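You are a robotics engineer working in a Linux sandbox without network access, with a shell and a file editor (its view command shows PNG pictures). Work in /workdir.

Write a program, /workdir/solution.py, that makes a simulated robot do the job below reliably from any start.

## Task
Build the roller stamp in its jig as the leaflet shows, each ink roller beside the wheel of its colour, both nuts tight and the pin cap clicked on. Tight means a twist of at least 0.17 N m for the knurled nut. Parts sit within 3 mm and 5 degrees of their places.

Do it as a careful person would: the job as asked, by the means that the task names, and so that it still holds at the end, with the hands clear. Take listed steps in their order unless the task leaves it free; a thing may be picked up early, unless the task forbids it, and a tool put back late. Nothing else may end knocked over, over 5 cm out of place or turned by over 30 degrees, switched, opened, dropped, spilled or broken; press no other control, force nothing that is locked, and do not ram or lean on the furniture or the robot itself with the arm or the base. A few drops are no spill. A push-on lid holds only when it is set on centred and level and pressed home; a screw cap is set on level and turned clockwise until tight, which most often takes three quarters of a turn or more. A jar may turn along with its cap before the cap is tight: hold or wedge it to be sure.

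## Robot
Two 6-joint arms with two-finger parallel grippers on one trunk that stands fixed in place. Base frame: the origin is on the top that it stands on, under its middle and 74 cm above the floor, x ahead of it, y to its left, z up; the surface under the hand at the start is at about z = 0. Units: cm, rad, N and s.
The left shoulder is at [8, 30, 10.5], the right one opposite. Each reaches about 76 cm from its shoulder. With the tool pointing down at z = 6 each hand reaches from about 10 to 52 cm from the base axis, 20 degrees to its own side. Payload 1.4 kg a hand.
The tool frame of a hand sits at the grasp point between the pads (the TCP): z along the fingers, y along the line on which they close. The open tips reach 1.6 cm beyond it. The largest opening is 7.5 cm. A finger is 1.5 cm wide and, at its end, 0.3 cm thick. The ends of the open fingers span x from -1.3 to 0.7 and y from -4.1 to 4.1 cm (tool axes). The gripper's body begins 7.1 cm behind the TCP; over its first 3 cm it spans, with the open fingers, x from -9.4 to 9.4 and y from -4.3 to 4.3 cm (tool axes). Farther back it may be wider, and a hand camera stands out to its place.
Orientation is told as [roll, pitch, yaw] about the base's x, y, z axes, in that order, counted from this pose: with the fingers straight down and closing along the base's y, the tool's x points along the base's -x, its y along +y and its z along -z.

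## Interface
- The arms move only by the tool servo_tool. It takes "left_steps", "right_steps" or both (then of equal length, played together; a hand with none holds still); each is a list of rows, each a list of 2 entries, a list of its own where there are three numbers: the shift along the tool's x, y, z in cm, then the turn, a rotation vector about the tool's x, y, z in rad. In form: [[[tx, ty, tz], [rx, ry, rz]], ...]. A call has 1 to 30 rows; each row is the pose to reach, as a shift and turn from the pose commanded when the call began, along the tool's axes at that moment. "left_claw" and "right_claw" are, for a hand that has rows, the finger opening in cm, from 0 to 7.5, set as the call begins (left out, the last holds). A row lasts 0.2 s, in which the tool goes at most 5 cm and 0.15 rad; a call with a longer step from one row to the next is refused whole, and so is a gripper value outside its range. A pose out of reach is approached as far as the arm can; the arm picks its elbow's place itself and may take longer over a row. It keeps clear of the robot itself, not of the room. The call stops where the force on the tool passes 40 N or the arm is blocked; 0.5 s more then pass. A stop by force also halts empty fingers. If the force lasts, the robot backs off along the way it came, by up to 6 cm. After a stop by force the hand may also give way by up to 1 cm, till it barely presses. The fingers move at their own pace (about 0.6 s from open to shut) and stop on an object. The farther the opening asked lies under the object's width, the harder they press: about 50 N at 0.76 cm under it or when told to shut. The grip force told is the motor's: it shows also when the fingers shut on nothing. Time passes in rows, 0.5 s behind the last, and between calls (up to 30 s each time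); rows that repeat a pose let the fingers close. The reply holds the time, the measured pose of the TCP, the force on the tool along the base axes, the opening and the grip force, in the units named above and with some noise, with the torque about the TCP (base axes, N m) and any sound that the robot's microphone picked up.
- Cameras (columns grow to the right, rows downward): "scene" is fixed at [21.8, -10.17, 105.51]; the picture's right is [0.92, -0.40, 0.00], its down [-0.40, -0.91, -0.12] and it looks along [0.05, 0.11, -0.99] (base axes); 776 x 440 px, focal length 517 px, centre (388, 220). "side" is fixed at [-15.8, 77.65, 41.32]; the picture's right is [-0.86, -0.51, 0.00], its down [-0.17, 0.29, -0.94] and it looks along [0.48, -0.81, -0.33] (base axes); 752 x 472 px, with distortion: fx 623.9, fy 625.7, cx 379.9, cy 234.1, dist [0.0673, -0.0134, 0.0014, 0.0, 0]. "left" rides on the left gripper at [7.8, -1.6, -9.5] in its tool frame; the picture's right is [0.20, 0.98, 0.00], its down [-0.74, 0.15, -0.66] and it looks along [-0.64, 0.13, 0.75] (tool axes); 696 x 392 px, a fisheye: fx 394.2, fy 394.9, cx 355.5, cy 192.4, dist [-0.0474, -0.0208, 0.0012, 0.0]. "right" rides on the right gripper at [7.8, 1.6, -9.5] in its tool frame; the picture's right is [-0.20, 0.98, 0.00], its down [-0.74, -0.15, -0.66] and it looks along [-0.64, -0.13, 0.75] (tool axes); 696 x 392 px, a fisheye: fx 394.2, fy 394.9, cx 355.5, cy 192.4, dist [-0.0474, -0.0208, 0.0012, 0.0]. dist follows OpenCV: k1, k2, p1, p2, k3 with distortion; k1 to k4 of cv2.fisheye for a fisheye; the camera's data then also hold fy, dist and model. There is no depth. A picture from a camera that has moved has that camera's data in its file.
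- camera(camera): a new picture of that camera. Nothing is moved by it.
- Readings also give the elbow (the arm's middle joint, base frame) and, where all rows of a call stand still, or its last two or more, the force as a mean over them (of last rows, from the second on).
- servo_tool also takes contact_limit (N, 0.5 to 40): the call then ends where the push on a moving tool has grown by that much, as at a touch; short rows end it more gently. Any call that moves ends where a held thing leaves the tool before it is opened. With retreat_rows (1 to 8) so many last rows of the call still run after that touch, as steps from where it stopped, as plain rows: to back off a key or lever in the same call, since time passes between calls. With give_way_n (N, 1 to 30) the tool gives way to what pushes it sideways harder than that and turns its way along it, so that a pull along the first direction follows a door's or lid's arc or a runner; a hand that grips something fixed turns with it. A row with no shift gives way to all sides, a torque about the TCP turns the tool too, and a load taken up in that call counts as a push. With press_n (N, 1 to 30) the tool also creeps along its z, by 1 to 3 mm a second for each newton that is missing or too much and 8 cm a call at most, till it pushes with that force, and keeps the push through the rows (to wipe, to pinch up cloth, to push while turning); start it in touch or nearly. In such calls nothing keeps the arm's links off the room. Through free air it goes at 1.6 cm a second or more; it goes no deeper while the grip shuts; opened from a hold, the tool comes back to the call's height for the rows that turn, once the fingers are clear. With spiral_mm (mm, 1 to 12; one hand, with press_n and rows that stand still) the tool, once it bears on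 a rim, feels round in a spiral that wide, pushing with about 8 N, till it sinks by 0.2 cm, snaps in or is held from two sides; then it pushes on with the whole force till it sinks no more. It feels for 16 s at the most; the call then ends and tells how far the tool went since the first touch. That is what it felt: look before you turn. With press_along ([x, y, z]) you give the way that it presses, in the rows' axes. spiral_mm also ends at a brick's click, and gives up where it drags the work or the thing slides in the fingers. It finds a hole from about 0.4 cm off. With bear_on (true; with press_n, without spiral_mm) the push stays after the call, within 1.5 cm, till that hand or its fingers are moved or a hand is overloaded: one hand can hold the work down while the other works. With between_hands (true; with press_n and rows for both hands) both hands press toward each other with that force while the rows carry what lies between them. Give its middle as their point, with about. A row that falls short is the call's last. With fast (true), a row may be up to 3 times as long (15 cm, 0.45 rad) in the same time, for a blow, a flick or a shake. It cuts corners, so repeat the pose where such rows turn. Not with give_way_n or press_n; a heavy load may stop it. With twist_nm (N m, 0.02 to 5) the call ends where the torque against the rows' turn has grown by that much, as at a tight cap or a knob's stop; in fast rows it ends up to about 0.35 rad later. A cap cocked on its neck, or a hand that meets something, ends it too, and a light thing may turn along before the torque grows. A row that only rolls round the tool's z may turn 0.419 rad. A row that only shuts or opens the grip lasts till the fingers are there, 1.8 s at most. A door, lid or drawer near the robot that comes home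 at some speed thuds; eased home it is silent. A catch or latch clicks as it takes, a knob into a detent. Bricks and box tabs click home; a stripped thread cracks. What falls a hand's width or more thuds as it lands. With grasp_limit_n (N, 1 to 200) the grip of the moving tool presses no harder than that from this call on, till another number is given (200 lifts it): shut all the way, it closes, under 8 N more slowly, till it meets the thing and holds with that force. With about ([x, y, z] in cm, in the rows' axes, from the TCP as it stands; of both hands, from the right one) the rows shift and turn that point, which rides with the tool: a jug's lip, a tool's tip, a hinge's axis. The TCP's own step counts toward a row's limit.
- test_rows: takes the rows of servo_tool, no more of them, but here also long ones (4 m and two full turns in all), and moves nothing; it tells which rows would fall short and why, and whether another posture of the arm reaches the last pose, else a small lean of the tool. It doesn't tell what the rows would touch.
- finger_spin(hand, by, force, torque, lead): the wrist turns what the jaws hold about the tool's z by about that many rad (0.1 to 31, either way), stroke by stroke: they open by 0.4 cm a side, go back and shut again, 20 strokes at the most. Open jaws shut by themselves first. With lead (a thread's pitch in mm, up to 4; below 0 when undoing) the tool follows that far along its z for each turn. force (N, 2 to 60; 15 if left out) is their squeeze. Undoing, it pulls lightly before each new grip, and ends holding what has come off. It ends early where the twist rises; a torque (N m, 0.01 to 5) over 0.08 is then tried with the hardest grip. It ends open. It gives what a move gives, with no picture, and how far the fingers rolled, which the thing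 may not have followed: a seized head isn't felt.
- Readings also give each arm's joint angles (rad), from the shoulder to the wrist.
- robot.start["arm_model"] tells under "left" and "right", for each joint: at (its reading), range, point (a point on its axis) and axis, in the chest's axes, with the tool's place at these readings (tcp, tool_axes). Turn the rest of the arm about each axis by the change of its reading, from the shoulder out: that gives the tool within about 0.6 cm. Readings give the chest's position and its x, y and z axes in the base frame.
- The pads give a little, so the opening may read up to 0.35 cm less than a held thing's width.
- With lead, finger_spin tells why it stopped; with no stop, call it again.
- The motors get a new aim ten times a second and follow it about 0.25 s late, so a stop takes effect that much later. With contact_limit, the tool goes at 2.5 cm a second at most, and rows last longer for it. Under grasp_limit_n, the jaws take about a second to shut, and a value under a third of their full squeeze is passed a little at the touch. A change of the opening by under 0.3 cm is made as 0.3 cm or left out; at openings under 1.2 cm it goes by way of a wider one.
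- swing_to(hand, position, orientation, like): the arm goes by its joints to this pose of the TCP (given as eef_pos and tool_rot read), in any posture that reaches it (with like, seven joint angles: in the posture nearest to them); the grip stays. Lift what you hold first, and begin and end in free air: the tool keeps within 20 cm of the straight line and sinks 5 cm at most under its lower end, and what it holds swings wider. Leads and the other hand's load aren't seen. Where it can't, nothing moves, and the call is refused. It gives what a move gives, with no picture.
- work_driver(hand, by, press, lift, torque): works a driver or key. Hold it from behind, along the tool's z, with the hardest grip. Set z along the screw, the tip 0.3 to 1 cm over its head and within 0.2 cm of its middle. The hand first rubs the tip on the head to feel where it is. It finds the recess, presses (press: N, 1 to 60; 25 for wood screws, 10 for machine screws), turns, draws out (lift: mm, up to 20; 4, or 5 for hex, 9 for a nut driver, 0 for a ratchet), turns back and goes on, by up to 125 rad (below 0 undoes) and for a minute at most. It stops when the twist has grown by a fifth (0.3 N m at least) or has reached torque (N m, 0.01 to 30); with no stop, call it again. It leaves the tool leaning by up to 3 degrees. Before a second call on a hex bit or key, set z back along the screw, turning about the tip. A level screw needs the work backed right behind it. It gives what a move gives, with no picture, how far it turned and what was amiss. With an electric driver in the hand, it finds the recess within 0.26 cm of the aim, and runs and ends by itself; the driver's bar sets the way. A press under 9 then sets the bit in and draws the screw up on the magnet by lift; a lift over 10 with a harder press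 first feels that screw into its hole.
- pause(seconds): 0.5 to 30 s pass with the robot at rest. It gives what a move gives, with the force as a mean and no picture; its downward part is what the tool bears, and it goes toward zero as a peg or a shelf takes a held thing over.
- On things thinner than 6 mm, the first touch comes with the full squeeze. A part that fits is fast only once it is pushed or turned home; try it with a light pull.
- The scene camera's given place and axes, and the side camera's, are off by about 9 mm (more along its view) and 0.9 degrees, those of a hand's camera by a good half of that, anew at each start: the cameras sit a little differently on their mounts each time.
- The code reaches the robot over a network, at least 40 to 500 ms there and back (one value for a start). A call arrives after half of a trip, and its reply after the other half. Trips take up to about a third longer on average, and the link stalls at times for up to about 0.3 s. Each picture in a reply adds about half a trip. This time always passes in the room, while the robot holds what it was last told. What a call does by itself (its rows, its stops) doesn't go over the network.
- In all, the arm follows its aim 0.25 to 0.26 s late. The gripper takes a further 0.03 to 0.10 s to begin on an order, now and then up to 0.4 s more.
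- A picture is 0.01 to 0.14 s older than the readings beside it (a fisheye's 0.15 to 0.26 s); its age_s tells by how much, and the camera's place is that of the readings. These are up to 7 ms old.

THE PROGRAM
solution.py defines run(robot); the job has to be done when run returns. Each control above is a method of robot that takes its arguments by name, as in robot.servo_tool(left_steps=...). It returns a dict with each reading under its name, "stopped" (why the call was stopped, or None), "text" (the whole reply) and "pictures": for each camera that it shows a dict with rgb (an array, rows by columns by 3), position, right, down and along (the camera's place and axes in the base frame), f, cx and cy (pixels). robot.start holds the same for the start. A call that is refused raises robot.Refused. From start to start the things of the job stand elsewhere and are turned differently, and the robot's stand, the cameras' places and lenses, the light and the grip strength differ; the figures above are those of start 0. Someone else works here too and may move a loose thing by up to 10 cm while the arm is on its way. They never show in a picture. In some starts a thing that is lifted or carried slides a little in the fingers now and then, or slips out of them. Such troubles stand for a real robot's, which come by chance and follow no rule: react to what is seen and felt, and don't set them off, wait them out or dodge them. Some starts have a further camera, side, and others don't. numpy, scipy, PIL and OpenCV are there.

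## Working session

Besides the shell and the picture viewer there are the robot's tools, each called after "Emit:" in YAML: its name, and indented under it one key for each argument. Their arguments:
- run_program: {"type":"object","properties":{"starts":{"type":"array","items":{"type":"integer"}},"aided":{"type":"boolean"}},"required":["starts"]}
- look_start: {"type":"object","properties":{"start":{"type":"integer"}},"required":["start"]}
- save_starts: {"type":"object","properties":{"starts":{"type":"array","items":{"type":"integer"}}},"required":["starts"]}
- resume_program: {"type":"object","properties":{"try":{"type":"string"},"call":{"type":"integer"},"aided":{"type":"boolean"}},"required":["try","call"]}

Start 0 reads:
clock: 0.0
left_eef_pos: [40.01, 29.18, 11.54]
left_tool_rot: [-0.019, -0.005, 0.009]
left_force: [0.3, -0.5, -0.2]
left_torque: [0.0, 0.0, 0.01]
left_width: 7.51
left_grip_force: 0.0
left_joint angles: [0.012, 0.435, 0.0, 1.332, 1.37, 1.552, 0.021]
left_elbow: [19.1, 29.8, 34.41]
right_eef_pos: [39.87, -29.24, 12.21]
right_tool_rot: [0.021, 0.012, -0.009]
right_force: [-0.1, -0.9, 0.8]
right_torque: [0.0, -0.01, -0.02]
right_width: 7.51
right_grip_force: 0.1
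right_joint angles: [0.01, 0.447, 0.0, 1.288, 1.417, 1.55, 0.019]
right_elbow: [19.42, -29.9, 34.32]
chest position: [0.0, -0.01, 10.5]
chest axes: [[1.0, 0.0, 0.0], [0.0, 1.0, 0.0], [0.0, 0.0, 1.0]]
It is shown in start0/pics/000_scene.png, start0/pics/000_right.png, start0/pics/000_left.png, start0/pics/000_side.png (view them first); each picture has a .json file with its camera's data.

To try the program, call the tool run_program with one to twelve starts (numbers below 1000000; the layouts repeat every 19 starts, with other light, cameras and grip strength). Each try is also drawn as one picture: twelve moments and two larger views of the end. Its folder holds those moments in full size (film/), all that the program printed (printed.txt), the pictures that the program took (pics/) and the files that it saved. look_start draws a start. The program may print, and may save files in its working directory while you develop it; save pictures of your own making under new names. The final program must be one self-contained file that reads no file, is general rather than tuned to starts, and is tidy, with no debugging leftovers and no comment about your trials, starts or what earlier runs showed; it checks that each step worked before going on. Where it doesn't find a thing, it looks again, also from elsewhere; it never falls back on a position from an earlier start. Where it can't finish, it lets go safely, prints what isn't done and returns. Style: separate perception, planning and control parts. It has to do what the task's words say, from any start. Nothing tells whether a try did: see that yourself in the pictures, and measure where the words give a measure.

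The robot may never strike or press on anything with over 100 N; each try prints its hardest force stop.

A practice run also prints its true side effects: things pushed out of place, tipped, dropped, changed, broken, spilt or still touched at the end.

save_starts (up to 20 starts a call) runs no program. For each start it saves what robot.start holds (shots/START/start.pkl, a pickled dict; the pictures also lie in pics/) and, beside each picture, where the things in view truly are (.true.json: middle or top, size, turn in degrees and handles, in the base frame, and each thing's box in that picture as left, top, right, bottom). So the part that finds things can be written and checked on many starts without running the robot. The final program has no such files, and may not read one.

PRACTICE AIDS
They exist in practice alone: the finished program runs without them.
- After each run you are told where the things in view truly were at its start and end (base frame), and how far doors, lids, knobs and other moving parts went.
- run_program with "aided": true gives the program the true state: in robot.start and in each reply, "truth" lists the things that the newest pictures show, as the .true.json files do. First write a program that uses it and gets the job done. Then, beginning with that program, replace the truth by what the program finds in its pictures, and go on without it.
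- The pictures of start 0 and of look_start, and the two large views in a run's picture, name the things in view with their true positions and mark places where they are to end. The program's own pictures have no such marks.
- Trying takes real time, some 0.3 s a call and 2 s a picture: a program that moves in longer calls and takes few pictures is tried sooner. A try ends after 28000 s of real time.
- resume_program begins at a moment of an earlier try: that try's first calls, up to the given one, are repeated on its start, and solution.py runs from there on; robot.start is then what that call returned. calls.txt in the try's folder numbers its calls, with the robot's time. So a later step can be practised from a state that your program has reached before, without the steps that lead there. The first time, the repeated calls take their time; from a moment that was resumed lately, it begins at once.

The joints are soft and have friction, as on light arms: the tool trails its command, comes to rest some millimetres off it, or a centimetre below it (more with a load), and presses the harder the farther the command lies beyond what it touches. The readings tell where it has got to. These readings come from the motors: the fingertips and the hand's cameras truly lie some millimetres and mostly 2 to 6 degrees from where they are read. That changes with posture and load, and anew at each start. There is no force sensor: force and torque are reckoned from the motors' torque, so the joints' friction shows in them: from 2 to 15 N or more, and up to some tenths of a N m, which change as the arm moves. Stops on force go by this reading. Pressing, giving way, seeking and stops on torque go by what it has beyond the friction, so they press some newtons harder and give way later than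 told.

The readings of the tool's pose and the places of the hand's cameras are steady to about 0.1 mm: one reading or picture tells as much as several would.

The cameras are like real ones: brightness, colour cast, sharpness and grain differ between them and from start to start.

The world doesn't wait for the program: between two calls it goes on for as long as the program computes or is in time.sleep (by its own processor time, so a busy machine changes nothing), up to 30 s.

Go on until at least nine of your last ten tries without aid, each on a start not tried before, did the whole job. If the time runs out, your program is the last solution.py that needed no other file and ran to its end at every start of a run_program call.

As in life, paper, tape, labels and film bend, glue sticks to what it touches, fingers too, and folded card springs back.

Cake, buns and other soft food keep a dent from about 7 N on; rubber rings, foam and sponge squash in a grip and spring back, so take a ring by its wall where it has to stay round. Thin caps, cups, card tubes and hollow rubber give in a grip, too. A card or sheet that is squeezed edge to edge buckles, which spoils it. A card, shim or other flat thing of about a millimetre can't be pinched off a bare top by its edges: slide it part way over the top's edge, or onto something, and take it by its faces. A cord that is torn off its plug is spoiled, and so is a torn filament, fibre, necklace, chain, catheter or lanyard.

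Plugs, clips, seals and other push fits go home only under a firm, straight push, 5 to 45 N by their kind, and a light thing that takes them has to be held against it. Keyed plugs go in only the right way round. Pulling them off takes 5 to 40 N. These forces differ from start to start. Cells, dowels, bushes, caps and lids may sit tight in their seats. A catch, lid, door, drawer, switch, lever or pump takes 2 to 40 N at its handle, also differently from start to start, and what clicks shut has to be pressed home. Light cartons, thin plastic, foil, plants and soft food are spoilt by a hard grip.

```bash
cd /workdir; ls -laR . | head -60; nproc; free -g; python3 -c "import cv2, numpy, scipy; print(cv2.__version__, numpy.__version__, scipy.__version__)"; for f in start0/pics/*.json; do echo $f; cat $f; echo; done
```

```text
.:
total 16
drwxr-xr-x  4 agent agent 4096 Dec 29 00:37 .
drwxr-xr-x 22 root  root  4096 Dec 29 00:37 ..
drwxr-xr-x  2 agent agent 4096 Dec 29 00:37 pics
drwxr-xr-x  3 agent agent 4096 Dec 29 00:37 start0

./pics:
total 8
drwxr-xr-x 2 agent agent 4096 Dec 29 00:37 .
drwxr-xr-x 4 agent agent 4096 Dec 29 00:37 ..

./start0:
total 12
drwxr-xr-x 3 agent agent 4096 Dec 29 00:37 .
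drwxr-xr-x 4 agent agent 4096 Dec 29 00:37 ..
drwxr-xr-x 2 agent agent 4096 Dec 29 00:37 pics

./start0/pics:
total 1720
drwxr-xr-x 2 agent agent   4096 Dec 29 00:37 .
drwxr-xr-x 3 agent agent   4096 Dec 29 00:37 ..
-rw-r--r-- 1 agent agent    269 Jan  1  1970 000_left.json
-rw-r--r-- 1 agent agent 375843 Jan  1  1970 000_left.png
-rw-r--r-- 1 agent agent    269 Jan  1  1970 000_right.json
-rw-r--r-- 1 agent agent 357517 Jan  1  1970 000_right.png
-rw-r--r-- 1 agent agent    195 Jan  1  1970 000_scene.json
-rw-r--r-- 1 agent agent 516503 Jan  1  1970 000_scene.png
-rw-r--r-- 1 agent agent    270 Jan  1  1970 000_side.json
-rw-r--r-- 1 agent agent 478903 Jan  1  1970 000_side.png
2
               total        used        free      shared  buff/cache   available
Mem:               3           0           3           0           0           3
Swap:              0           0           0
4.12.0 2.3.5 1.16.1
start0/pics/000_left.json
{"position": [32.24, 27.71, 21.03], "right": [-0.2103, 0.9775, -0.0204], "down": [0.7349, 0.1718, 0.6561], "along": [0.6448, 0.123, -0.7544], "f": 394.2, "cx": 355.5, "cy": 192.4, "fy": 394.9, "dist": [-0.0474, -0.0208, 0.0012, 0.0], "model": "fisheye", "age_s": 0.235}
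start0/pics/000_right.json
{"position": [32.31, -27.66, 21.87], "right": [0.212, 0.9771, 0.0168], "down": [0.7463, -0.173, 0.6427], "along": [0.6309, -0.1237, -0.7659], "f": 394.2, "cx": 355.5, "cy": 192.4, "fy": 394.9, "dist": [-0.0474, -0.0208, 0.0012, 0.0], "model": "fisheye", "age_s": 0.228}
start0/pics/000_scene.json
{"position": [21.8, -10.17, 105.51], "right": [0.9164, -0.4002, 0.0], "down": [-0.3973, -0.9097, -0.1211], "along": [0.0485, 0.111, -0.9926], "f": 516.6, "cx": 388.0, "cy": 220.0, "age_s": 0.056}
start0/pics/000_side.json
{"position": [-15.8, 77.65, 41.32], "right": [-0.863, -0.5052, 0.0], "down": [-0.1683, 0.2875, -0.9429], "along": [0.4764, -0.8137, -0.3331], "f": 623.9, "cx": 379.9, "cy": 234.1, "fy": 625.7, "dist": [0.0673, -0.0134, 0.0014, 0.0, 0], "model": "radial", "age_s": 0.064}
```

View /workdir/start0/pics/000_scene.png

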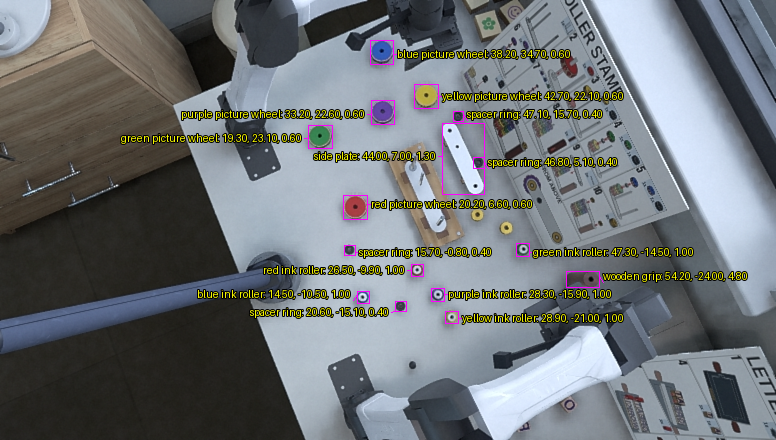

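View /workdir/start0/pics/000_right.png

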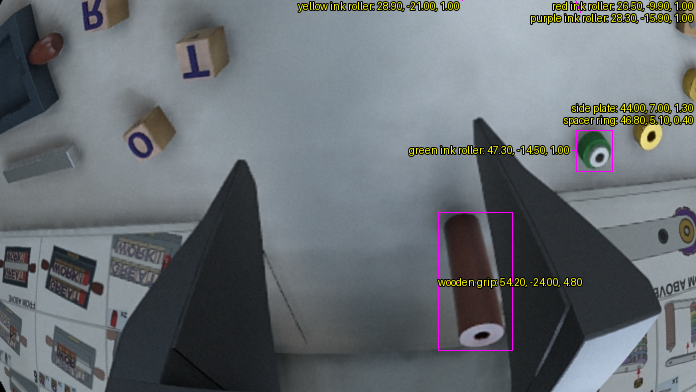

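View /workdir/start0/pics/000_left.png

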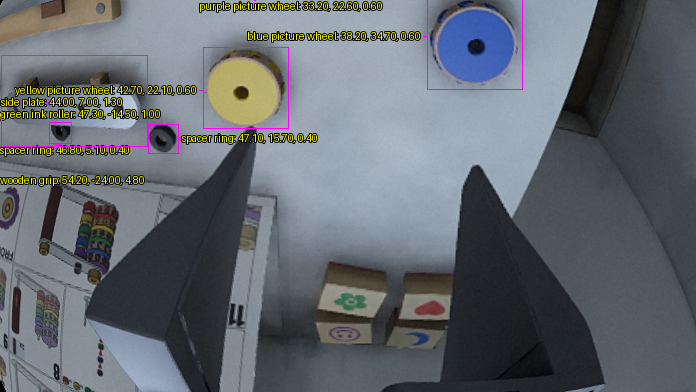

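View /workdir/start0/pics/000_side.png

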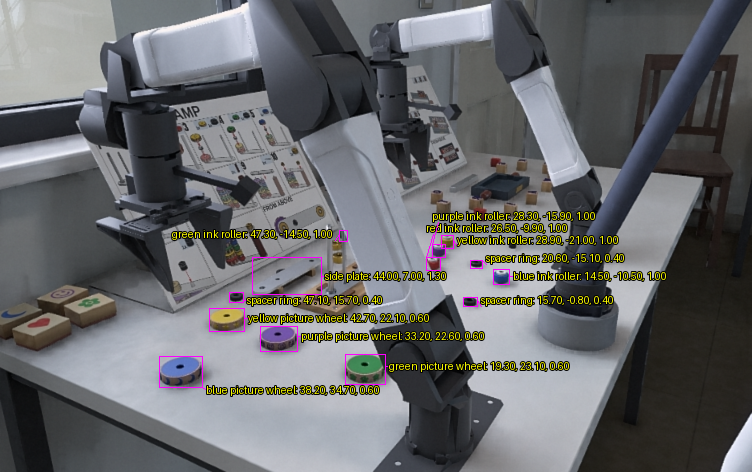

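Emit:
save_starts:
  starts: [0,1,2,3,4,5,6,7,8,9,10,11,12,13,14,15,16,17,18]

```text
shots/0: start.pkl, pics/000_scene.true.json, pics/000_right.true.json, pics/000_left.true.json, pics/000_side.true.json
shots/1: start.pkl, pics/000_scene.true.json, pics/000_right.true.json, pics/000_left.true.json, pics/000_side.true.json
shots/2: start.pkl, pics/000_scene.true.json, pics/000_right.true.json, pics/000_left.true.json, pics/000_side.true.json
shots/3: start.pkl, pics/000_scene.true.json, pics/000_right.true.json, pics/000_left.true.json, pics/000_side.true.json
shots/4: start.pkl, pics/000_scene.true.json, pics/000_right.true.json, pics/000_left.true.json, pics/000_side.true.json
shots/5: start.pkl, pics/000_scene.true.json, pics/000_right.true.json, pics/000_left.true.json, pics/000_side.true.json
shots/6: start.pkl, pics/000_scene.true.json, pics/000_right.true.json, pics/000_left.true.json, pics/000_side.true.json
shots/7: start.pkl, pics/000_scene.true.json, pics/000_right.true.json, pics/000_left.true.json, pics/000_side.true.json
shots/8: start.pkl, pics/000_scene.true.json, pics/000_right.true.json, pics/000_left.true.json, pics/000_side.true.json
shots/9: start.pkl, pics/000_scene.true.json, pics/000_right.true.json, pics/000_left.true.json, pics/000_side.true.json
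shots/10: start.pkl, pics/000_scene.true.json, pics/000_right.true.json, pics/000_left.true.json, pics/000_side.true.json
shots/11: start.pkl, pics/000_scene.true.json, pics/000_right.true.json, pics/000_left.true.json, pics/000_side.true.json
shots/12: start.pkl, pics/000_scene.true.json, pics/000_right.true.json, pics/000_left.true.json, pics/000_side.true.json
shots/13: start.pkl, pics/000_scene.true.json, pics/000_right.true.json, pics/000_left.true.json, pics/000_side.true.json
shots/14: start.pkl, pics/000_scene.true.json, pics/000_right.true.json, pics/000_left.true.json, pics/000_side.true.json
shots/15: start.pkl, pics/000_scene.true.json, pics/000_right.true.json, pics/000_left.true.json, pics/000_side.true.json
shots/16: start.pkl, pics/000_scene.true.json, pics/000_right.true.json, pics/000_left.true.json, pics/000_side.true.json
shots/17: start.pkl, pics/000_scene.true.json, pics/000_right.true.json, pics/000_left.true.json, pics/000_side.true.json
shots/18: start.pkl, pics/000_scene.true.json, pics/000_right.true.json, pics/000_left.true.json, pics/000_side.true.json
```

```bash
cd /workdir; ls -la shots/0 shots/0/pics; cat shots/0/pics/000_scene.true.json; echo; python3 - <<'E'
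import pickle
s=pickle.load(open('shots/0/start.pkl','rb'))
for k,v in s.items():
    if k=='pictures':
        for c,p in v.items():
            print(c,{a:(b.shape if a=='rgb' else b) for a,b in p.items()})
    else: print(k,repr(v))
E
```

```text
shots/0:
total 3656
drwxr-xr-x  3 agent agent    4096 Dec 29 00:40 .
drwxr-xr-x 21 agent agent    4096 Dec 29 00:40 ..
drwxr-xr-x  2 agent agent    4096 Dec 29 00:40 pics
-rw-r--r--  1 agent agent 3731421 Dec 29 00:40 start.pkl

shots/0/pics:
total 1720
drwxr-xr-x 2 agent agent   4096 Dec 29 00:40 .
drwxr-xr-x 3 agent agent   4096 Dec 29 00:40 ..
-rw-r--r-- 1 agent agent    269 Jan  1  1970 000_left.json
-rw-r--r-- 1 agent agent 379013 Jan  1  1970 000_left.png
-rw-r--r-- 1 agent agent   2398 Jan  1  1970 000_left.true.json
-rw-r--r-- 1 agent agent    269 Jan  1  1970 000_right.json
-rw-r--r-- 1 agent agent 362895 Jan  1  1970 000_right.png
-rw-r--r-- 1 agent agent   2379 Jan  1  1970 000_right.true.json
-rw-r--r-- 1 agent agent    195 Jan  1  1970 000_scene.json
-rw-r--r-- 1 agent agent 500317 Jan  1  1970 000_scene.png
-rw-r--r-- 1 agent agent   2634 Jan  1  1970 000_scene.true.json
-rw-r--r-- 1 agent agent    270 Jan  1  1970 000_side.json
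-rw-r--r-- 1 agent agent 468092 Jan  1  1970 000_side.png
-rw-r--r-- 1 agent agent   2550 Jan  1  1970 000_side.true.json
{"time_s": 0.0, "things": [{"name": "red picture wheel", "centre": [20.2, 6.6, 0.6], "size": [4.9, 4.9, 1.2], "yaw": -93.0, "tilt": 0, "foot_top_z": [0.0, 1.2], "box": [343, 195, 367, 219]}, {"name": "red ink roller", "centre": [26.5, -9.9, 1.0], "size": [2.4, 2.4, 1.9], "yaw": 63.0, "tilt": 0, "foot_top_z": [0.0, 1.9], "box": [411, 264, 423, 276]}, {"name": "yellow picture wheel", "centre": [42.7, 22.1, 0.6], "size": [4.9, 4.9, 1.2], "yaw": -14.0, "tilt": 0, "foot_top_z": [0.0, 1.2], "box": [414, 84, 438, 108]}, {"name": "spacer ring", "centre": [15.7, -0.8, 0.4], "size": [2.2, 1.9, 0.7], "yaw": -148.0, "tilt": 0, "foot_top_z": [0.0, 0.7], "box": [344, 245, 355, 255]}, {"name": "yellow ink roller", "centre": [28.9, -21.0, 1.0], "size": [2.4, 2.4, 1.9], "yaw": -112.0, "tilt": 0, "foot_top_z": [0.0, 1.9], "box": [445, 311, 458, 323]}, {"name": "green picture wheel", "centre": [19.3, 23.1, 0.6], "size": [4.9, 4.9, 1.2], "yaw": 49.0, "tilt": 0, "foot_top_z": [0.0, 1.2], "box": [308, 125, 332, 148]}, {"name": "spacer ring", "centre": [46.8, 5.1, 0.4], "size": [2.2, 1.9, 0.7], "yaw": -144.0, "tilt": 0, "foot_top_z": [0.0, 0.7], "box": [473, 157, 484, 168]}, {"name": "green ink roller", "centre": [47.3, -14.5, 1.0], "size": [2.4, 2.4, 1.9], "yaw": -88.0, "tilt": 0, "foot_top_z": [0.0, 1.9], "box": [516, 243, 529, 256]}, {"name": "blue picture wheel", "centre": [38.2, 34.7, 0.6], "size": [4.9, 4.9, 1.2], "yaw": -85.0, "tilt": 0, "foot_top_z": [0.0, 1.2], "box": [370, 40, 393, 64]}, {"name": "spacer ring", "centre": [47.1, 15.7, 0.4], "size": [2.2, 1.9, 0.7], "yaw": 2.0, "tilt": 0, "foot_top_z": [0.0, 0.7], "box": [453, 111, 463, 121]}, {"name": "blue ink roller",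 "centre": [14.5, -10.5, 1.0], "size": [2.4, 2.4, 1.9], "yaw": -142.0, "tilt": 0, "foot_top_z": [0.0, 1.9], "box": [357, 291, 369, 303]}, {"name": "purple picture wheel", "centre": [33.2, 22.6, 0.6], "size": [4.9, 4.9, 1.2], "yaw": -3.0, "tilt": 0, "foot_top_z": [0.0, 1.2], "box": [371, 100, 394, 124]}, {"name": "spacer ring", "centre": [20.6, -15.1, 0.4], "size": [2.2, 1.9, 0.7], "yaw": -47.0, "tilt": 0, "foot_top_z": [0.0, 0.7], "box": [395, 301, 406, 311]}, {"name": "purple ink roller", "centre": [28.3, -15.9, 1.0], "size": [2.4, 2.4, 1.9], "yaw": -97.0, "tilt": 0, "foot_top_z": [0.0, 1.9], "box": [431, 288, 444, 301]}, {"name": "wooden grip", "centre": [54.2, -24.0, 4.8], "size": [3.0, 3.0, 9.6], "yaw": -172.0, "tilt": 0, "foot_top_z": [0.0, 9.6], "box": [566, 271, 599, 287]}, {"name": "side plate", "centre": [44.0, 7.0, 1.3], "size": [15.6, 3.2, 0.7], "yaw": -90.0, "tilt": 0, "foot_top_z": [0.9, 1.6], "box": [442, 123, 484, 194]}]}
stopped None
text 'clock: 0.0\nleft_eef_pos: [40.01, 29.18, 11.54]\nleft_tool_rot: [-0.019, -0.005, 0.009]\nleft_force: [0.3, -0.5, -0.2]\nleft_torque: [0.0, 0.0, 0.01]\nleft_width: 7.51\nleft_grip_force: 0.0\nleft_joint angles: [0.012, 0.435, 0.0, 1.332, 1.37, 1.552, 0.021]\nleft_elbow: [19.1, 29.8, 34.41]\nright_eef_pos: [39.87, -29.24, 12.21]\nright_tool_rot: [0.021, 0.012, -0.009]\nright_force: [-0.1, -0.9, 0.8]\nright_torque: [0.0, -0.01, -0.02]\nright_width: 7.51\nright_grip_force: 0.1\nright_joint angles: [0.01, 0.447, 0.0, 1.288, 1.417, 1.55, 0.019]\nright_elbow: [19.42, -29.9, 34.32]\nchest position: [0.0, -0.01, 10.5]\nchest axes: [[1.0, 0.0, 0.0], [0.0, 1.0, 0.0], [0.0, 0.0, 1.0]]'
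clock 0.0
left_eef_pos [40.01, 29.18, 11.54]
left_tool_rot [-0.019, -0.005, 0.009]
left_force [0.3, -0.5, -0.2]
left_torque [0.0, 0.0, 0.01]
left_width 7.51
left_grip_force 0.0
left_joint angles [0.012, 0.435, 0.0, 1.332, 1.37, 1.552, 0.021]
left_elbow [19.1, 29.8, 34.41]
right_eef_pos [39.87, -29.24, 12.21]
right_tool_rot [0.021, 0.012, -0.009]
right_force [-0.1, -0.9, 0.8]
right_torque [0.0, -0.01, -0.02]
right_width 7.51
right_grip_force 0.1
right_joint angles [0.01, 0.447, 0.0, 1.288, 1.417, 1.55, 0.019]
right_elbow [19.42, -29.9, 34.32]
chest position [0.0, -0.01, 10.5]
chest axes [[1.0, 0.0, 0.0], [0.0, 1.0, 0.0], [0.0, 0.0, 1.0]]
scene {'position': array([ 21.8 , -10.17, 105.51]), 'right': array([ 0.9164, -0.4002,  0.    ]), 'down': array([-0.3973, -0.9097, -0.1211]), 'along': array([ 0.0485,  0.111 , -0.9926]), 'f': 516.6, 'cx': 388.0, 'cy': 220.0, 'age_s': 0.056, 'rgb': (440, 776, 3)}
right {'position': array([ 32.31, -27.66,  21.87]), 'right': array([0.212 , 0.9771, 0.0168]), 'down': array([ 0.7463, -0.173 ,  0.6427]), 'along': array([ 0.6309, -0.1237, -0.7659]), 'f': 394.2, 'cx': 355.5, 'cy': 192.4, 'fy': 394.9, 'dist': array([-0.0474, -0.0208,  0.0012,  0.    ]), 'model': 'fisheye', 'age_s': 0.228, 'rgb': (392, 696, 3)}
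left {'position': array([32.24, 27.71, 21.03]), 'right': array([-0.2103,  0.9775, -0.0204]), 'down': array([0.7349, 0.1718, 0.6561]), 'along': array([ 0.6448,  0.123 , -0.7544]), 'f': 394.2, 'cx': 355.5, 'cy': 192.4, 'fy': 394.9, 'dist': array([-0.0474, -0.0208,  0.0012,  0.    ]), 'model': 'fisheye', 'age_s': 0.235, 'rgb': (392, 696, 3)}
side {'position': array([-15.8 ,  77.65,  41.32]), 'right': array([-0.863 , -0.5052,  0.    ]), 'down': array([-0.1683,  0.2875, -0.9429]), 'along': array([ 0.4764, -0.8137, -0.3331]), 'f': 623.9, 'cx': 379.9, 'cy': 234.1, 'fy': 625.7, 'dist': array([ 0.0673, -0.0134,  0.0014,  0.    ,  0.    ]), 'model': 'radial', 'age_s': 0.064, 'rgb': (472, 752, 3)}
arm_model {'left': {'at': [0.01187, 0.43459, 0.0, 1.33116, 1.37043, 1.55125, 0.02025], 'range': [[-2.58309, 3.01942], [-1.53589, 2.05949], [0.0, 0.0], [0.03491, 3.05433], [-1.53589, 1.53589], [0.03491, 3.10669], [-2.05949, 2.05949]], 'point': [[6.0, 30.0, -4.09], [8.0, 29.97, 0.0], [8.0, 29.97, 0.0], [19.12, 29.84, 23.95], [44.31, 29.54, 25.09], [48.3, 29.5, 17.71], [44.37, 29.47, 14.16]], 'axis': [[0.0, 0.0, -1.0], [0.0119, 0.9999, 0.0], [0.0, 0.0, 0.0], [0.0119, 0.9999, 0.0], [0.0119, 0.9999, 0.0], [0.9999, -0.0119, 0.0055], [-0.0052, 0.0196, 0.9998]], 'slides': [False, False, False, False, False, False, False], 'tcp': [40.04, 29.18, 1.04], 'tool_axes': [[-1.0, -0.0083, -0.0051], [-0.0082, 0.9998, -0.0197], [0.0052, -0.0196, -0.9998]]}, 'right': {'at': [0.0103, 0.4475, 0.0, 1.28858, 1.41808, 1.55003, 0.0185], 'range': [[-2.58309, 3.01942], [-1.53589, 2.05949], [0.0, 0.0], [0.03491, 3.05433], [-1.53589, 1.53589], [0.03491, 3.10669], [-2.05949, 2.05949]], 'point': [[6.0, -30.0, -4.09], [8.0, -29.98, 0.0], [8.0, -29.98, 0.0], [19.42, -29.86, 23.8], [44.57, -29.6, 25.69], [48.43, -29.56, 18.24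], [44.44, -29.53, 14.76]], 'axis': [[0.0, 0.0, 1.0], [-0.0103, 0.9999, 0.0], [0.0, 0.0, 0.0], [-0.0103, 0.9999, 0.0], [-0.0103, 0.9999, 0.0], [-0.9999, -0.0103, 0.0125], [-0.0127, 0.0206, -0.9997]], 'slides': [False, False, False, False, False, False, False], 'tcp': [39.87, -29.23, 1.73], 'tool_axes': [[-0.9999, 0.0081, 0.0129], [0.0084, 0.9998, 0.0205], [-0.0127, 0.0206, -0.9997]]}}
```

```bash
cd /workdir; python3 - <<'E'
import pickle, cv2, numpy as np
for i in range(19):
    s=pickle.load(open(f'shots/{i}/start.pkl','rb'))
    print(i,[(c,p['rgb'].shape, np.round(p['position'],1).tolist(), p['f']) for c,p in s['pictures'].items()], s['left_eef_pos'], s['right_eef_pos'])
s=pickle.load(open(f'shots/0/start.pkl','rb'))
im=s['pictures']['scene']['rgb'][:,:,::-1]
cv2.imwrite('/tmp/a.png',cv2.resize(im[0:340,290:700],None,fx=3.5,fy=3.5,interpolation=cv2.INTER_CUBIC))
ims=[pickle.load(open(f'shots/{i}/start.pkl','rb'))['pictures']['scene']['rgb'][:,:,::-1] for i in range(1,7)]
cv2.imwrite('/tmp/b.png',np.vstack([np.hstack(ims[i:i+2]) for i in (0,2,4)]))
E
```

```text
0 [('scene', (440, 776, 3), [21.8, -10.2, 105.5], 516.6), ('right', (392, 696, 3), [32.3, -27.7, 21.9], 394.2), ('left', (392, 696, 3), [32.2, 27.7, 21.0], 394.2), ('side', (472, 752, 3), [-15.8, 77.6, 41.3], 623.9)] [40.01, 29.18, 11.54] [39.87, -29.24, 12.21]
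1 [('scene', (440, 776, 3), [11.8, -2.7, 99.7], 482.0), ('right', (392, 696, 3), [32.2, -27.7, 21.8], 394.2), ('left', (392, 696, 3), [32.2, 27.8, 21.0], 394.2), ('side', (472, 752, 3), [-11.7, 71.2, 103.8], 623.9)] [40.1, 29.25, 11.54] [39.92, -29.37, 12.23]
2 [('scene', (440, 776, 3), [-1.5, 1.0, 97.5], 551.7), ('right', (392, 696, 3), [32.4, -27.7, 21.9], 394.2), ('left', (392, 696, 3), [32.1, 27.7, 21.1], 394.2), ('side', (472, 752, 3), [71.6, -19.7, 82.6], 520.7)] [39.88, 29.19, 11.57] [40.05, -29.31, 12.29]
3 [('scene', (440, 776, 3), [-7.4, 3.5, 96.6], 577.1), ('right', (392, 696, 3), [32.4, -28.1, 21.9], 394.2), ('left', (392, 696, 3), [32.1, 27.7, 21.0], 394.2), ('side', (472, 752, 3), [-10.0, 68.8, 111.5], 623.9)] [39.92, 29.18, 11.45] [40.0, -29.41, 12.28]
4 [('scene', (440, 776, 3), [-2.0, 6.2, 95.4], 604.4), ('right', (392, 696, 3), [32.2, -27.7, 22.0], 394.2), ('left', (392, 696, 3), [32.2, 27.8, 21.3], 394.2), ('side', (472, 752, 3), [-22.1, -44.6, 65.0], 560.2)] [39.97, 29.28, 11.82] [39.92, -29.37, 12.47]
5 [('scene', (440, 776, 3), [5.2, -0.7, 102.8], 539.3), ('right', (392, 696, 3), [32.2, -27.9, 21.8], 394.2), ('left', (392, 696, 3), [32.1, 27.8, 21.1], 394.2), ('side', (472, 752, 3), [28.7, 76.3, 116.4], 623.9)] [39.86, 29.29, 11.61] [39.96, -29.29, 12.25]
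6 [('scene', (440, 776, 3), [4.8, -17.8, 101.1], 479.8), ('right', (392, 696, 3), [32.2, -28.0, 21.9], 394.2), ('left', (392, 696, 3), [32.1, 27.7, 20.1], 394.2), ('side', (472, 752, 3), [-27.3, 64.4, 112.9], 623.9)] [39.8, 29.25, 10.58] [39.96, -29.27, 12.3]
7 [('scene', (440, 776, 3), [-0.6, -9.5, 95.8], 567.2), ('right', (392, 696, 3), [32.4, -27.8, 21.8], 394.2), ('left', (392, 696, 3), [32.2, 27.7, 21.2], 394.2), ('side', (472, 752, 3), [71.3, -26.1, 84.9], 520.3)] [39.92, 29.19, 11.64] [40.1, -29.28, 12.29]
8 [('scene', (440, 776, 3), [3.0, -3.5, 105.0], 475.7), ('right', (392, 696, 3), [32.3, -27.9, 21.9], 394.2), ('left', (392, 696, 3), [32.2, 27.8, 21.0], 394.2), ('side', (472, 752, 3), [-33.2, 63.0, 108.6], 623.9)] [39.89, 29.25, 11.53] [39.87, -29.38, 12.21]
9 [('scene', (440, 776, 3), [8.8, -3.4, 97.1], 497.6), ('right', (392, 696, 3), [32.2, -27.7, 21.9], 394.2), ('left', (392, 696, 3), [32.2, 27.7, 21.0], 394.2), ('side', (472, 752, 3), [59.7, -34.1, 83.7], 509.7)] [40.03, 29.23, 11.53] [39.92, -29.26, 12.27]
10 [('scene', (440, 776, 3), [22.7, -2.4, 104.1], 517.6), ('right', (392, 696, 3), [32.2, -28.0, 21.8], 394.2), ('left', (392, 696, 3), [32.1, 27.7, 21.0], 394.2), ('side', (472, 752, 3), [-10.8, -55.5, 116.0], 623.9)] [39.95, 29.19, 11.47] [40.02, -29.32, 12.19]
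11 [('scene', (440, 776, 3), [6.5, -13.5, 102.8], 438.0), ('right', (392, 696, 3), [32.1, -27.8, 21.9], 394.2), ('left', (392, 696, 3), [32.3, 27.7, 21.1], 394.2), ('side', (472, 752, 3), [60.4, -33.6, 85.3], 521.2)] [40.09, 29.15, 11.61] [39.97, -29.13, 12.34]
12 [('scene', (440, 776, 3), [9.6, 9.7, 102.6], 494.2), ('right', (392, 696, 3), [32.2, -27.9, 21.9], 394.2), ('left', (392, 696, 3), [32.1, 27.7, 21.1], 394.2), ('side', (472, 752, 3), [72.9, 60.1, 115.8], 603.1)] [39.85, 29.21, 11.6] [39.97, -29.39, 12.27]
13 [('scene', (440, 776, 3), [6.3, 31.2, 103.8], 597.0), ('right', (392, 696, 3), [32.4, -27.8, 21.8], 394.2), ('left', (392, 696, 3), [32.2, 27.8, 21.1], 394.2), ('side', (472, 752, 3), [2.1, 84.1, 65.3], 605.5)] [39.96, 29.36, 11.6] [39.98, -29.29, 12.26]
14 [('scene', (440, 776, 3), [7.6, 7.0, 104.1], 539.5), ('right', (392, 696, 3), [32.3, -27.9, 21.8], 394.2), ('left', (392, 696, 3), [32.2, 27.7, 21.0], 394.2), ('side', (472, 752, 3), [-12.3, -64.8, 116.7], 616.1)] [40.07, 29.24, 11.54] [40.0, -29.26, 12.22]
15 [('scene', (440, 776, 3), [1.2, -20.0, 95.1], 588.6), ('right', (392, 696, 3), [32.3, -27.8, 21.9], 394.2), ('left', (392, 696, 3), [32.2, 27.7, 21.1], 394.2), ('side', (472, 752, 3), [-2.6, 47.0, 83.2], 541.3)] [39.9, 29.23, 11.57] [39.91, -29.31, 12.27]
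16 [('scene', (440, 776, 3), [5.8, -0.2, 105.4], 470.7), ('right', (392, 696, 3), [32.3, -27.7, 21.8], 394.2), ('left', (392, 696, 3), [32.1, 27.7, 21.0], 394.2), ('side', (472, 752, 3), [70.2, -3.9, 89.5], 507.6)] [39.93, 29.11, 11.52] [40.14, -29.24, 12.29]
17 [('scene', (440, 776, 3), [3.1, -3.0, 105.5], 604.4), ('right', (392, 696, 3), [32.1, -28.0, 22.1], 394.2), ('left', (392, 696, 3), [32.1, 27.7, 20.4], 394.2), ('side', (472, 752, 3), [-30.5, -86.3, 92.9], 623.9)] [39.96, 29.26, 10.88] [39.92, -29.27, 12.53]
18 [('scene', (440, 776, 3), [-16.3, 6.7, 147.3], 604.4), ('right', (392, 696, 3), [32.1, -27.6, 21.9], 394.2), ('left', (392, 696, 3), [11.0, 61.1, 20.4], 394.2), ('side', (472, 752, 3), [-37.6, -37.8, 72.9], 623.9)] [18.71, 62.76, 10.85] [39.85, -29.26, 12.22]
```

View /tmp/a.png

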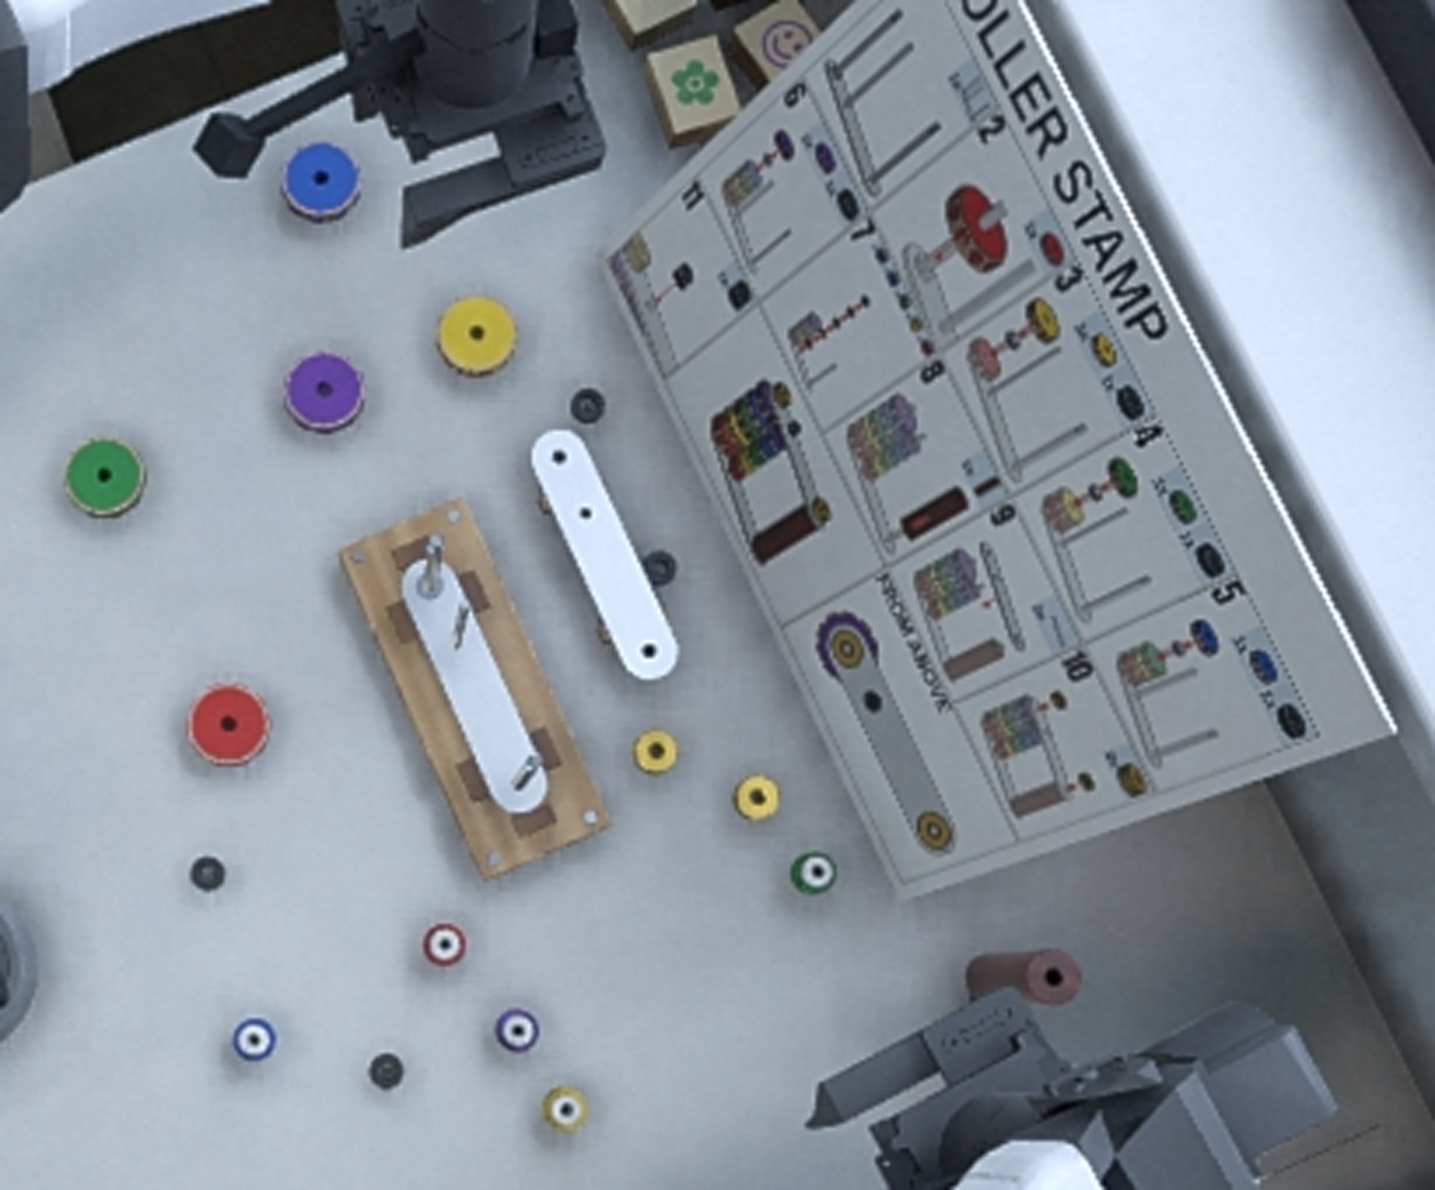

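View /tmp/b.png

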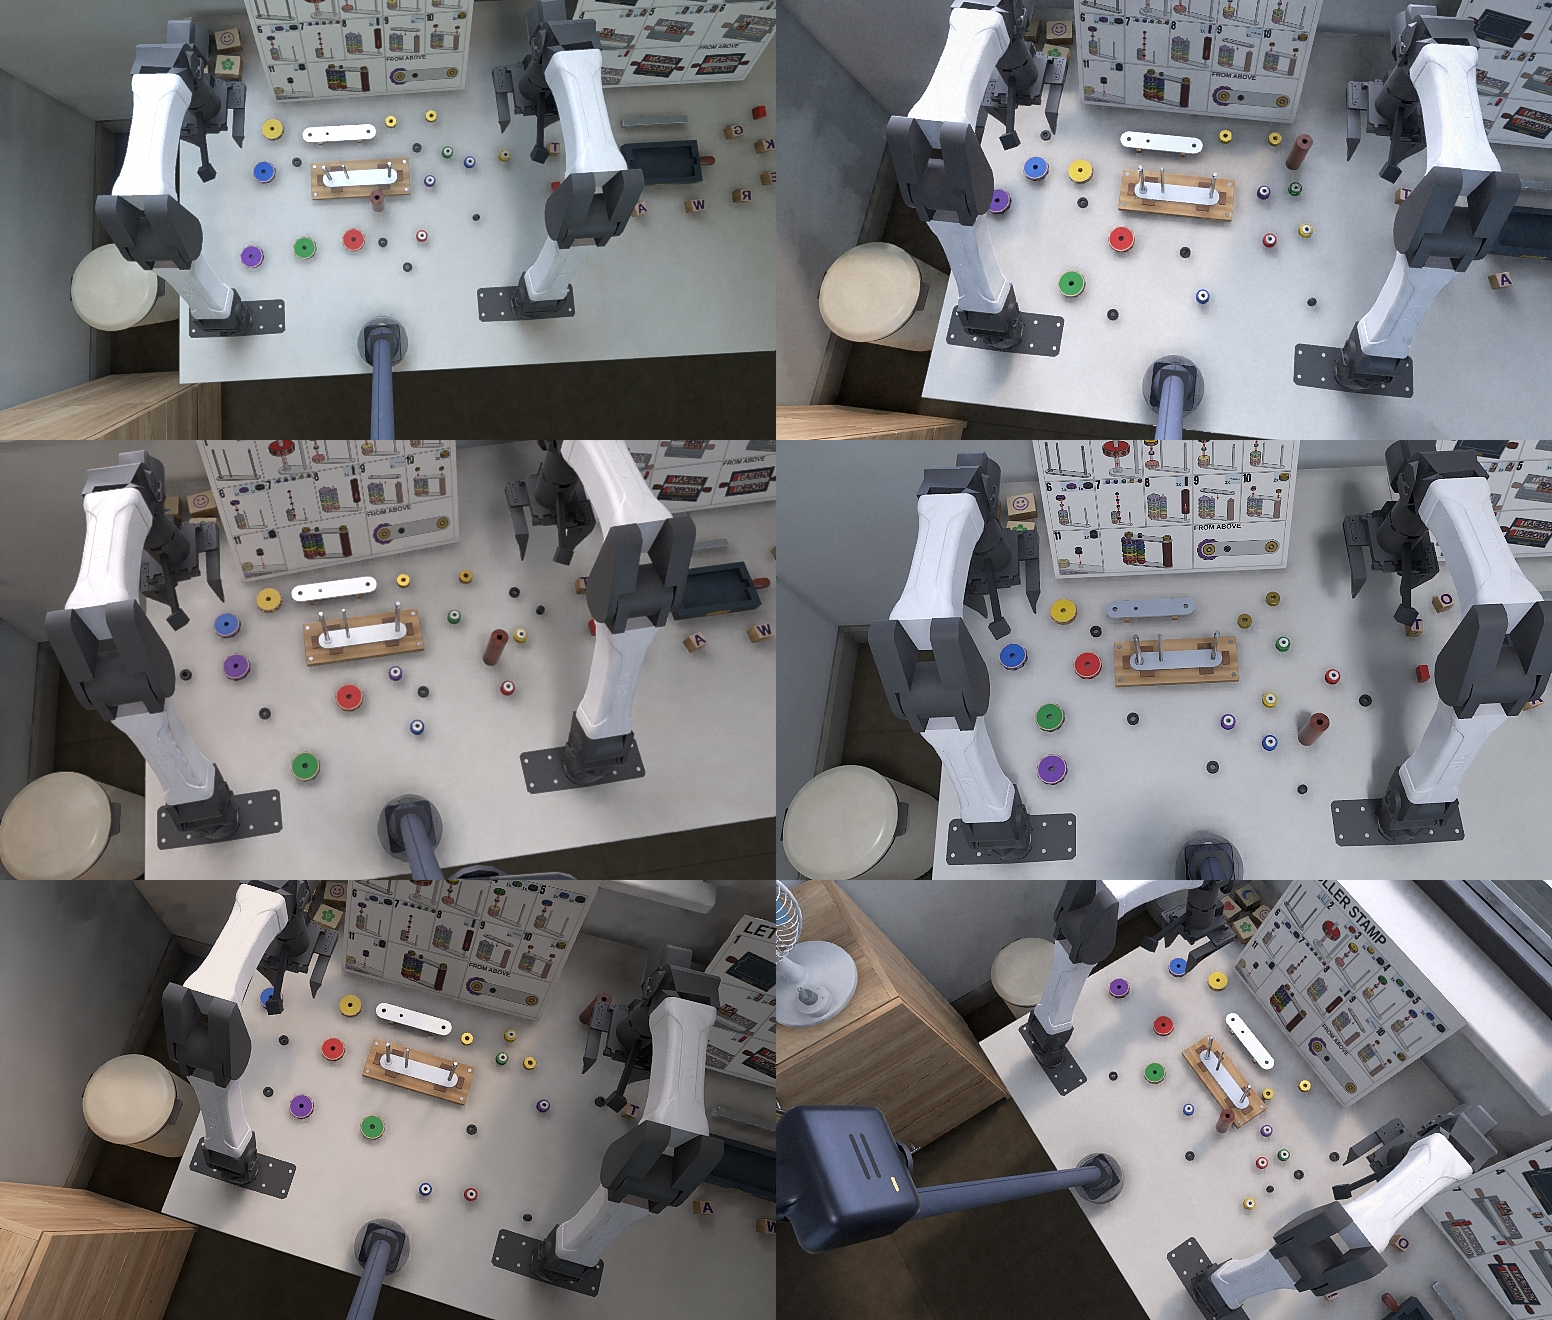

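```bash
cd /workdir; python3 - <<'E'
import pickle, cv2, numpy as np, json, glob
ims=[pickle.load(open(f'shots/{i}/start.pkl','rb'))['pictures']['scene']['rgb'][:,:,::-1] for i in range(7,19)]
cv2.imwrite('/tmp/a.png',np.vstack([np.hstack(ims[i:i+2]) for i in (0,2,4)]))
cv2.imwrite('/tmp/b.png',np.vstack([np.hstack(ims[i:i+2]) for i in (6,8,10)]))
for i in range(19):
    seen={}
    for f in glob.glob(f'shots/{i}/pics/*.true.json'):
        for t in json.load(open(f))['things']:
            seen[(t['name'],tuple(t['centre']))]=t
    print(i, '; '.join(f"{k[0].replace('picture wheel','W').replace('ink roller','R').replace('spacer ring','sp')} {k[1][0]},{k[1][1]}"+(f" y{seen[k]['yaw']}" if 'plate' in k[0] else '') for k in sorted(seen)))
E
```

```text
0 blue R 14.5,-10.5; blue W 38.2,34.7; green R 47.3,-14.5; green W 19.3,23.1; purple R 28.3,-15.9; purple W 33.2,22.6; red R 26.5,-9.9; red W 20.2,6.6; side plate 44.0,7.0 y-90.0; sp 15.7,-0.8; sp 20.6,-15.1; sp 46.8,5.1; sp 47.1,15.7; wooden grip 54.2,-24.0; yellow R 28.9,-21.0; yellow W 42.7,22.1
1 blue R 36.2,-20.5; blue W 36.6,23.5; green R 38.6,-15.9; green W 19.8,15.4; purple R 32.6,-11.7; purple W 18.6,26.5; red R 21.0,-9.3; red W 21.0,5.0; side plate 44.0,7.0 y-90.0; sp 14.6,-5.9; sp 20.1,-1.1; sp 38.4,16.5; sp 40.2,-9.5; wooden grip 28.1,-0.5; yellow R 37.2,-28.1; yellow W 46.0,21.5
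2 blue R 15.6,-3.5; blue W 36.5,30.1; green R 37.5,-18.8; green W 15.3,19.8; purple R 36.1,-13.0; purple W 29.2,36.0; red R 27.0,-14.6; red W 24.4,12.1; side plate 44.0,7.0 y-90.0; sp 10.8,11.7; sp 23.3,0.3; sp 30.7,20.3; sp 43.7,29.6; wooden grip 43.1,-18.3; yellow R 29.6,-21.0; yellow W 36.8,21.6
3 blue R 16.1,-3.9; blue W 40.0,27.1; green R 35.4,-13.9; green W 12.3,15.4; purple R 26.2,-1.7; purple W 31.6,25.8; red R 20.7,-20.5; red W 23.1,6.8; side plate 44.0,7.0 y-90.0; sp 22.3,-6.0; sp 22.5,21.5; sp 31.6,34.8; sp 38.9,-26.0; wooden grip 26.8,-18.9; yellow R 29.9,-24.9; yellow W 43.9,19.2
4 blue R 19.0,-11.4; blue W 36.3,31.0; green R 36.2,-15.6; green W 25.1,24.4; purple R 22.8,-5.0; purple W 16.4,23.9; red R 29.8,-23.2; red W 34.0,18.1; side plate 44.0,7.0 y-90.0; sp 15.6,-1.9; sp 24.3,10.7; sp 25.6,-28.2; sp 40.5,16.7; wooden grip 19.8,-17.7; yellow R 26.2,-12.2; yellow W 44.5,22.4
5 blue R 12.2,-4.7; blue W 40.2,36.3; green R 41.3,-12.1; green W 20.7,8.4; purple R 34.3,-22.2; purple W 20.5,22.9; red R 13.8,-13.1; red W 33.5,20.7; side plate 44.0,7.0 y-90.0; sp 21.5,30.3; sp 25.9,-10.1; sp 32.5,30.9; sp 38.5,-32.8; wooden grip 55.0,-26.5; yellow R 46.4,-12.5; yellow W 43.3,20.2
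6 blue R 23.7,1.8; blue W 41.9,31.7; green R 34.5,-17.5; green W 22.4,13.0; purple R 34.7,-11.4; purple W 27.3,35.0; red R 29.7,-16.3; red W 30.4,21.2; side plate 44.0,7.0 y-90.0; sp 14.5,17.7; sp 18.2,-6.5; sp 34.7,-22.5; sp 43.2,-23.9; wooden grip 27.7,-5.2; yellow R 22.5,-21.5; yellow W 47.3,23.4
7 blue R 20.6,0.6; blue W 38.6,34.7; green R 28.3,-13.4; green W 19.1,18.1; purple R 24.2,-5.8; purple W 17.2,30.5; red R 44.5,-24.5; red W 32.5,22.4; side plate 44.0,7.0 y-90.0; sp 20.5,12.2; sp 38.0,-27.6; sp 38.6,-11.4; sp 47.9,12.8; wooden grip 18.3,-4.2; yellow R 36.8,-19.3; yellow W 45.2,21.9
8 blue R 17.0,-14.3; blue W 35.1,26.2; green R 35.5,-16.7; green W 20.2,13.5; purple R 24.9,-17.2; purple W 15.5,23.7; red R 26.9,-25.8; red W 18.7,-0.4; side plate 39.0,2.0 y-90.0; sp 5.7,-18.1; sp 10.7,-0.5; sp 10.8,-10.3; sp 12.0,-5.1; wooden grip 41.6,-33.2; yellow R 38.3,-23.6; yellow W 37.9,14.8
9 blue R 16.6,-8.1; blue W 36.3,29.8; green R 44.5,-9.0; green W 18.6,7.7; purple R 21.4,-6.2; purple W 28.8,28.2; red R 16.7,-17.3; red W 31.7,20.8; side plate 44.0,7.0 y-90.0; sp 11.2,-14.1; sp 14.1,17.3; sp 24.4,8.7; sp 35.5,-12.4; wooden grip 39.7,-25.3; yellow R 30.1,-18.6; yellow W 46.2,21.6
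10 blue R 20.4,-8.5; blue W 45.5,36.0; green R 42.0,-4.8; green W 19.7,25.5; purple R 31.2,-6.5; purple W 32.5,37.8; red R 32.2,-22.3; red W 34.8,24.9; side plate 44.0,12.0 y-90.0; sp 7.4,0.8; sp 14.9,6.7; sp 30.2,-13.7; sp 40.7,17.8; wooden grip 39.5,-10.8; yellow R 25.3,-6.7; yellow W 45.0,27.4
11 blue R 10.9,12.6; blue W 27.8,36.4; green R 40.8,-0.7; green W 21.3,22.4; purple R 22.5,3.2; purple W 34.0,46.0; red R 44.6,-8.4; red W 40.8,30.1; side plate 44.0,17.0 y-90.0; sp 16.3,13.9; sp 16.7,-16.1; sp 31.2,-3.8; sp 46.9,29.8; wooden grip 29.3,-19.5; yellow R 24.6,-6.3; yellow W 46.4,40.8
12 blue R 11.9,-12.1; blue W 46.1,33.8; green R 37.3,-15.1; green W 16.3,5.6; purple R 21.3,-9.9; purple W 38.7,30.6; red R 29.5,-22.2; red W 32.6,22.5; side plate 44.0,7.0 y-90.0; sp 28.9,13.3; sp 31.0,-32.5; sp 47.9,20.6; sp 48.9,4.7; wooden grip 50.9,-23.2; yellow R 35.7,-24.4; yellow W 41.1,22.4
13 blue R 21.3,3.8; blue W 34.8,50.3; green R 46.2,9.0; green W 21.2,24.1; purple R 38.1,7.3; purple W 13.2,44.3; red R 18.1,-2.3; red W 33.8,41.8; side plate 44.0,27.0 y-90.0; sp 26.4,43.6; sp 28.2,3.7; sp 33.0,6.3; sp 45.8,35.0; wooden grip 14.0,12.5; yellow R 37.6,2.2; yellow W 42.9,41.4
14 blue R 12.7,-3.7; blue W 48.9,29.4; green R 43.2,-10.9; green W 9.6,8.4; purple R 18.4,-6.9; purple W 26.5,24.3; red R 24.6,-8.3; red W 32.0,12.6; side plate 44.0,2.0 y-90.0; sp 19.5,7.0; sp 25.9,-35.1; sp 32.1,-25.8; sp 46.6,-18.9; wooden grip 38.4,-34.0; yellow R 41.2,-27.6; yellow W 44.0,20.3
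15 blue R 7.8,-3.4; blue W 38.5,31.8; green R 38.0,-13.9; green W 27.4,27.6; purple R 30.0,-13.1; purple W 17.1,27.5; red R 27.7,-23.9; red W 23.0,14.5; side plate 44.0,7.0 y-90.0; sp 16.7,-7.7; sp 19.3,0.5; sp 20.2,-12.3; sp 26.4,-3.1; wooden grip 45.1,-22.3; yellow R 38.0,-22.2; yellow W 38.0,21.1
16 blue R 11.4,-3.5; blue W 45.9,24.8; green R 38.6,-13.6; green W 15.5,27.0; purple R 22.9,-2.7; purple W 35.6,34.3; red R 28.4,-21.2; red W 21.5,17.3; side plate 44.0,7.0 y-90.0; sp 11.9,-9.9; sp 18.2,4.8; sp 33.6,-27.9; sp 43.5,17.8; wooden grip 32.4,-34.0; yellow R 36.4,-18.6; yellow W 36.6,26.1
17 blue R 9.9,-18.4; blue W 41.6,28.7; green R 28.0,-21.5; green W 18.6,18.4; purple R 21.2,-11.4; purple W 26.8,26.0; red R 14.8,-18.6; red W 29.1,11.4; side plate 39.0,2.0 y-90.0; sp 12.1,1.6; sp 15.4,-6.5; sp 26.3,-32.9; sp 35.4,10.1; wooden grip 1.7,-8.8; yellow R 27.4,-27.3; yellow W 39.7,19.3
18 blue R 14.4,12.6; blue W 46.4,65.4; green R 45.2,17.9; green W 24.1,43.1; purple R 24.6,21.2; purple W 25.9,51.3; red R 34.7,12.5; red W 22.1,34.7; side plate 44.0,37.0 y-90.0; sp 13.4,58.8; sp 18.6,22.8; sp 39.7,65.3; sp 43.5,23.1; wooden grip 56.8,5.9; yellow R 30.7,6.0; yellow W 36.5,48.4
```

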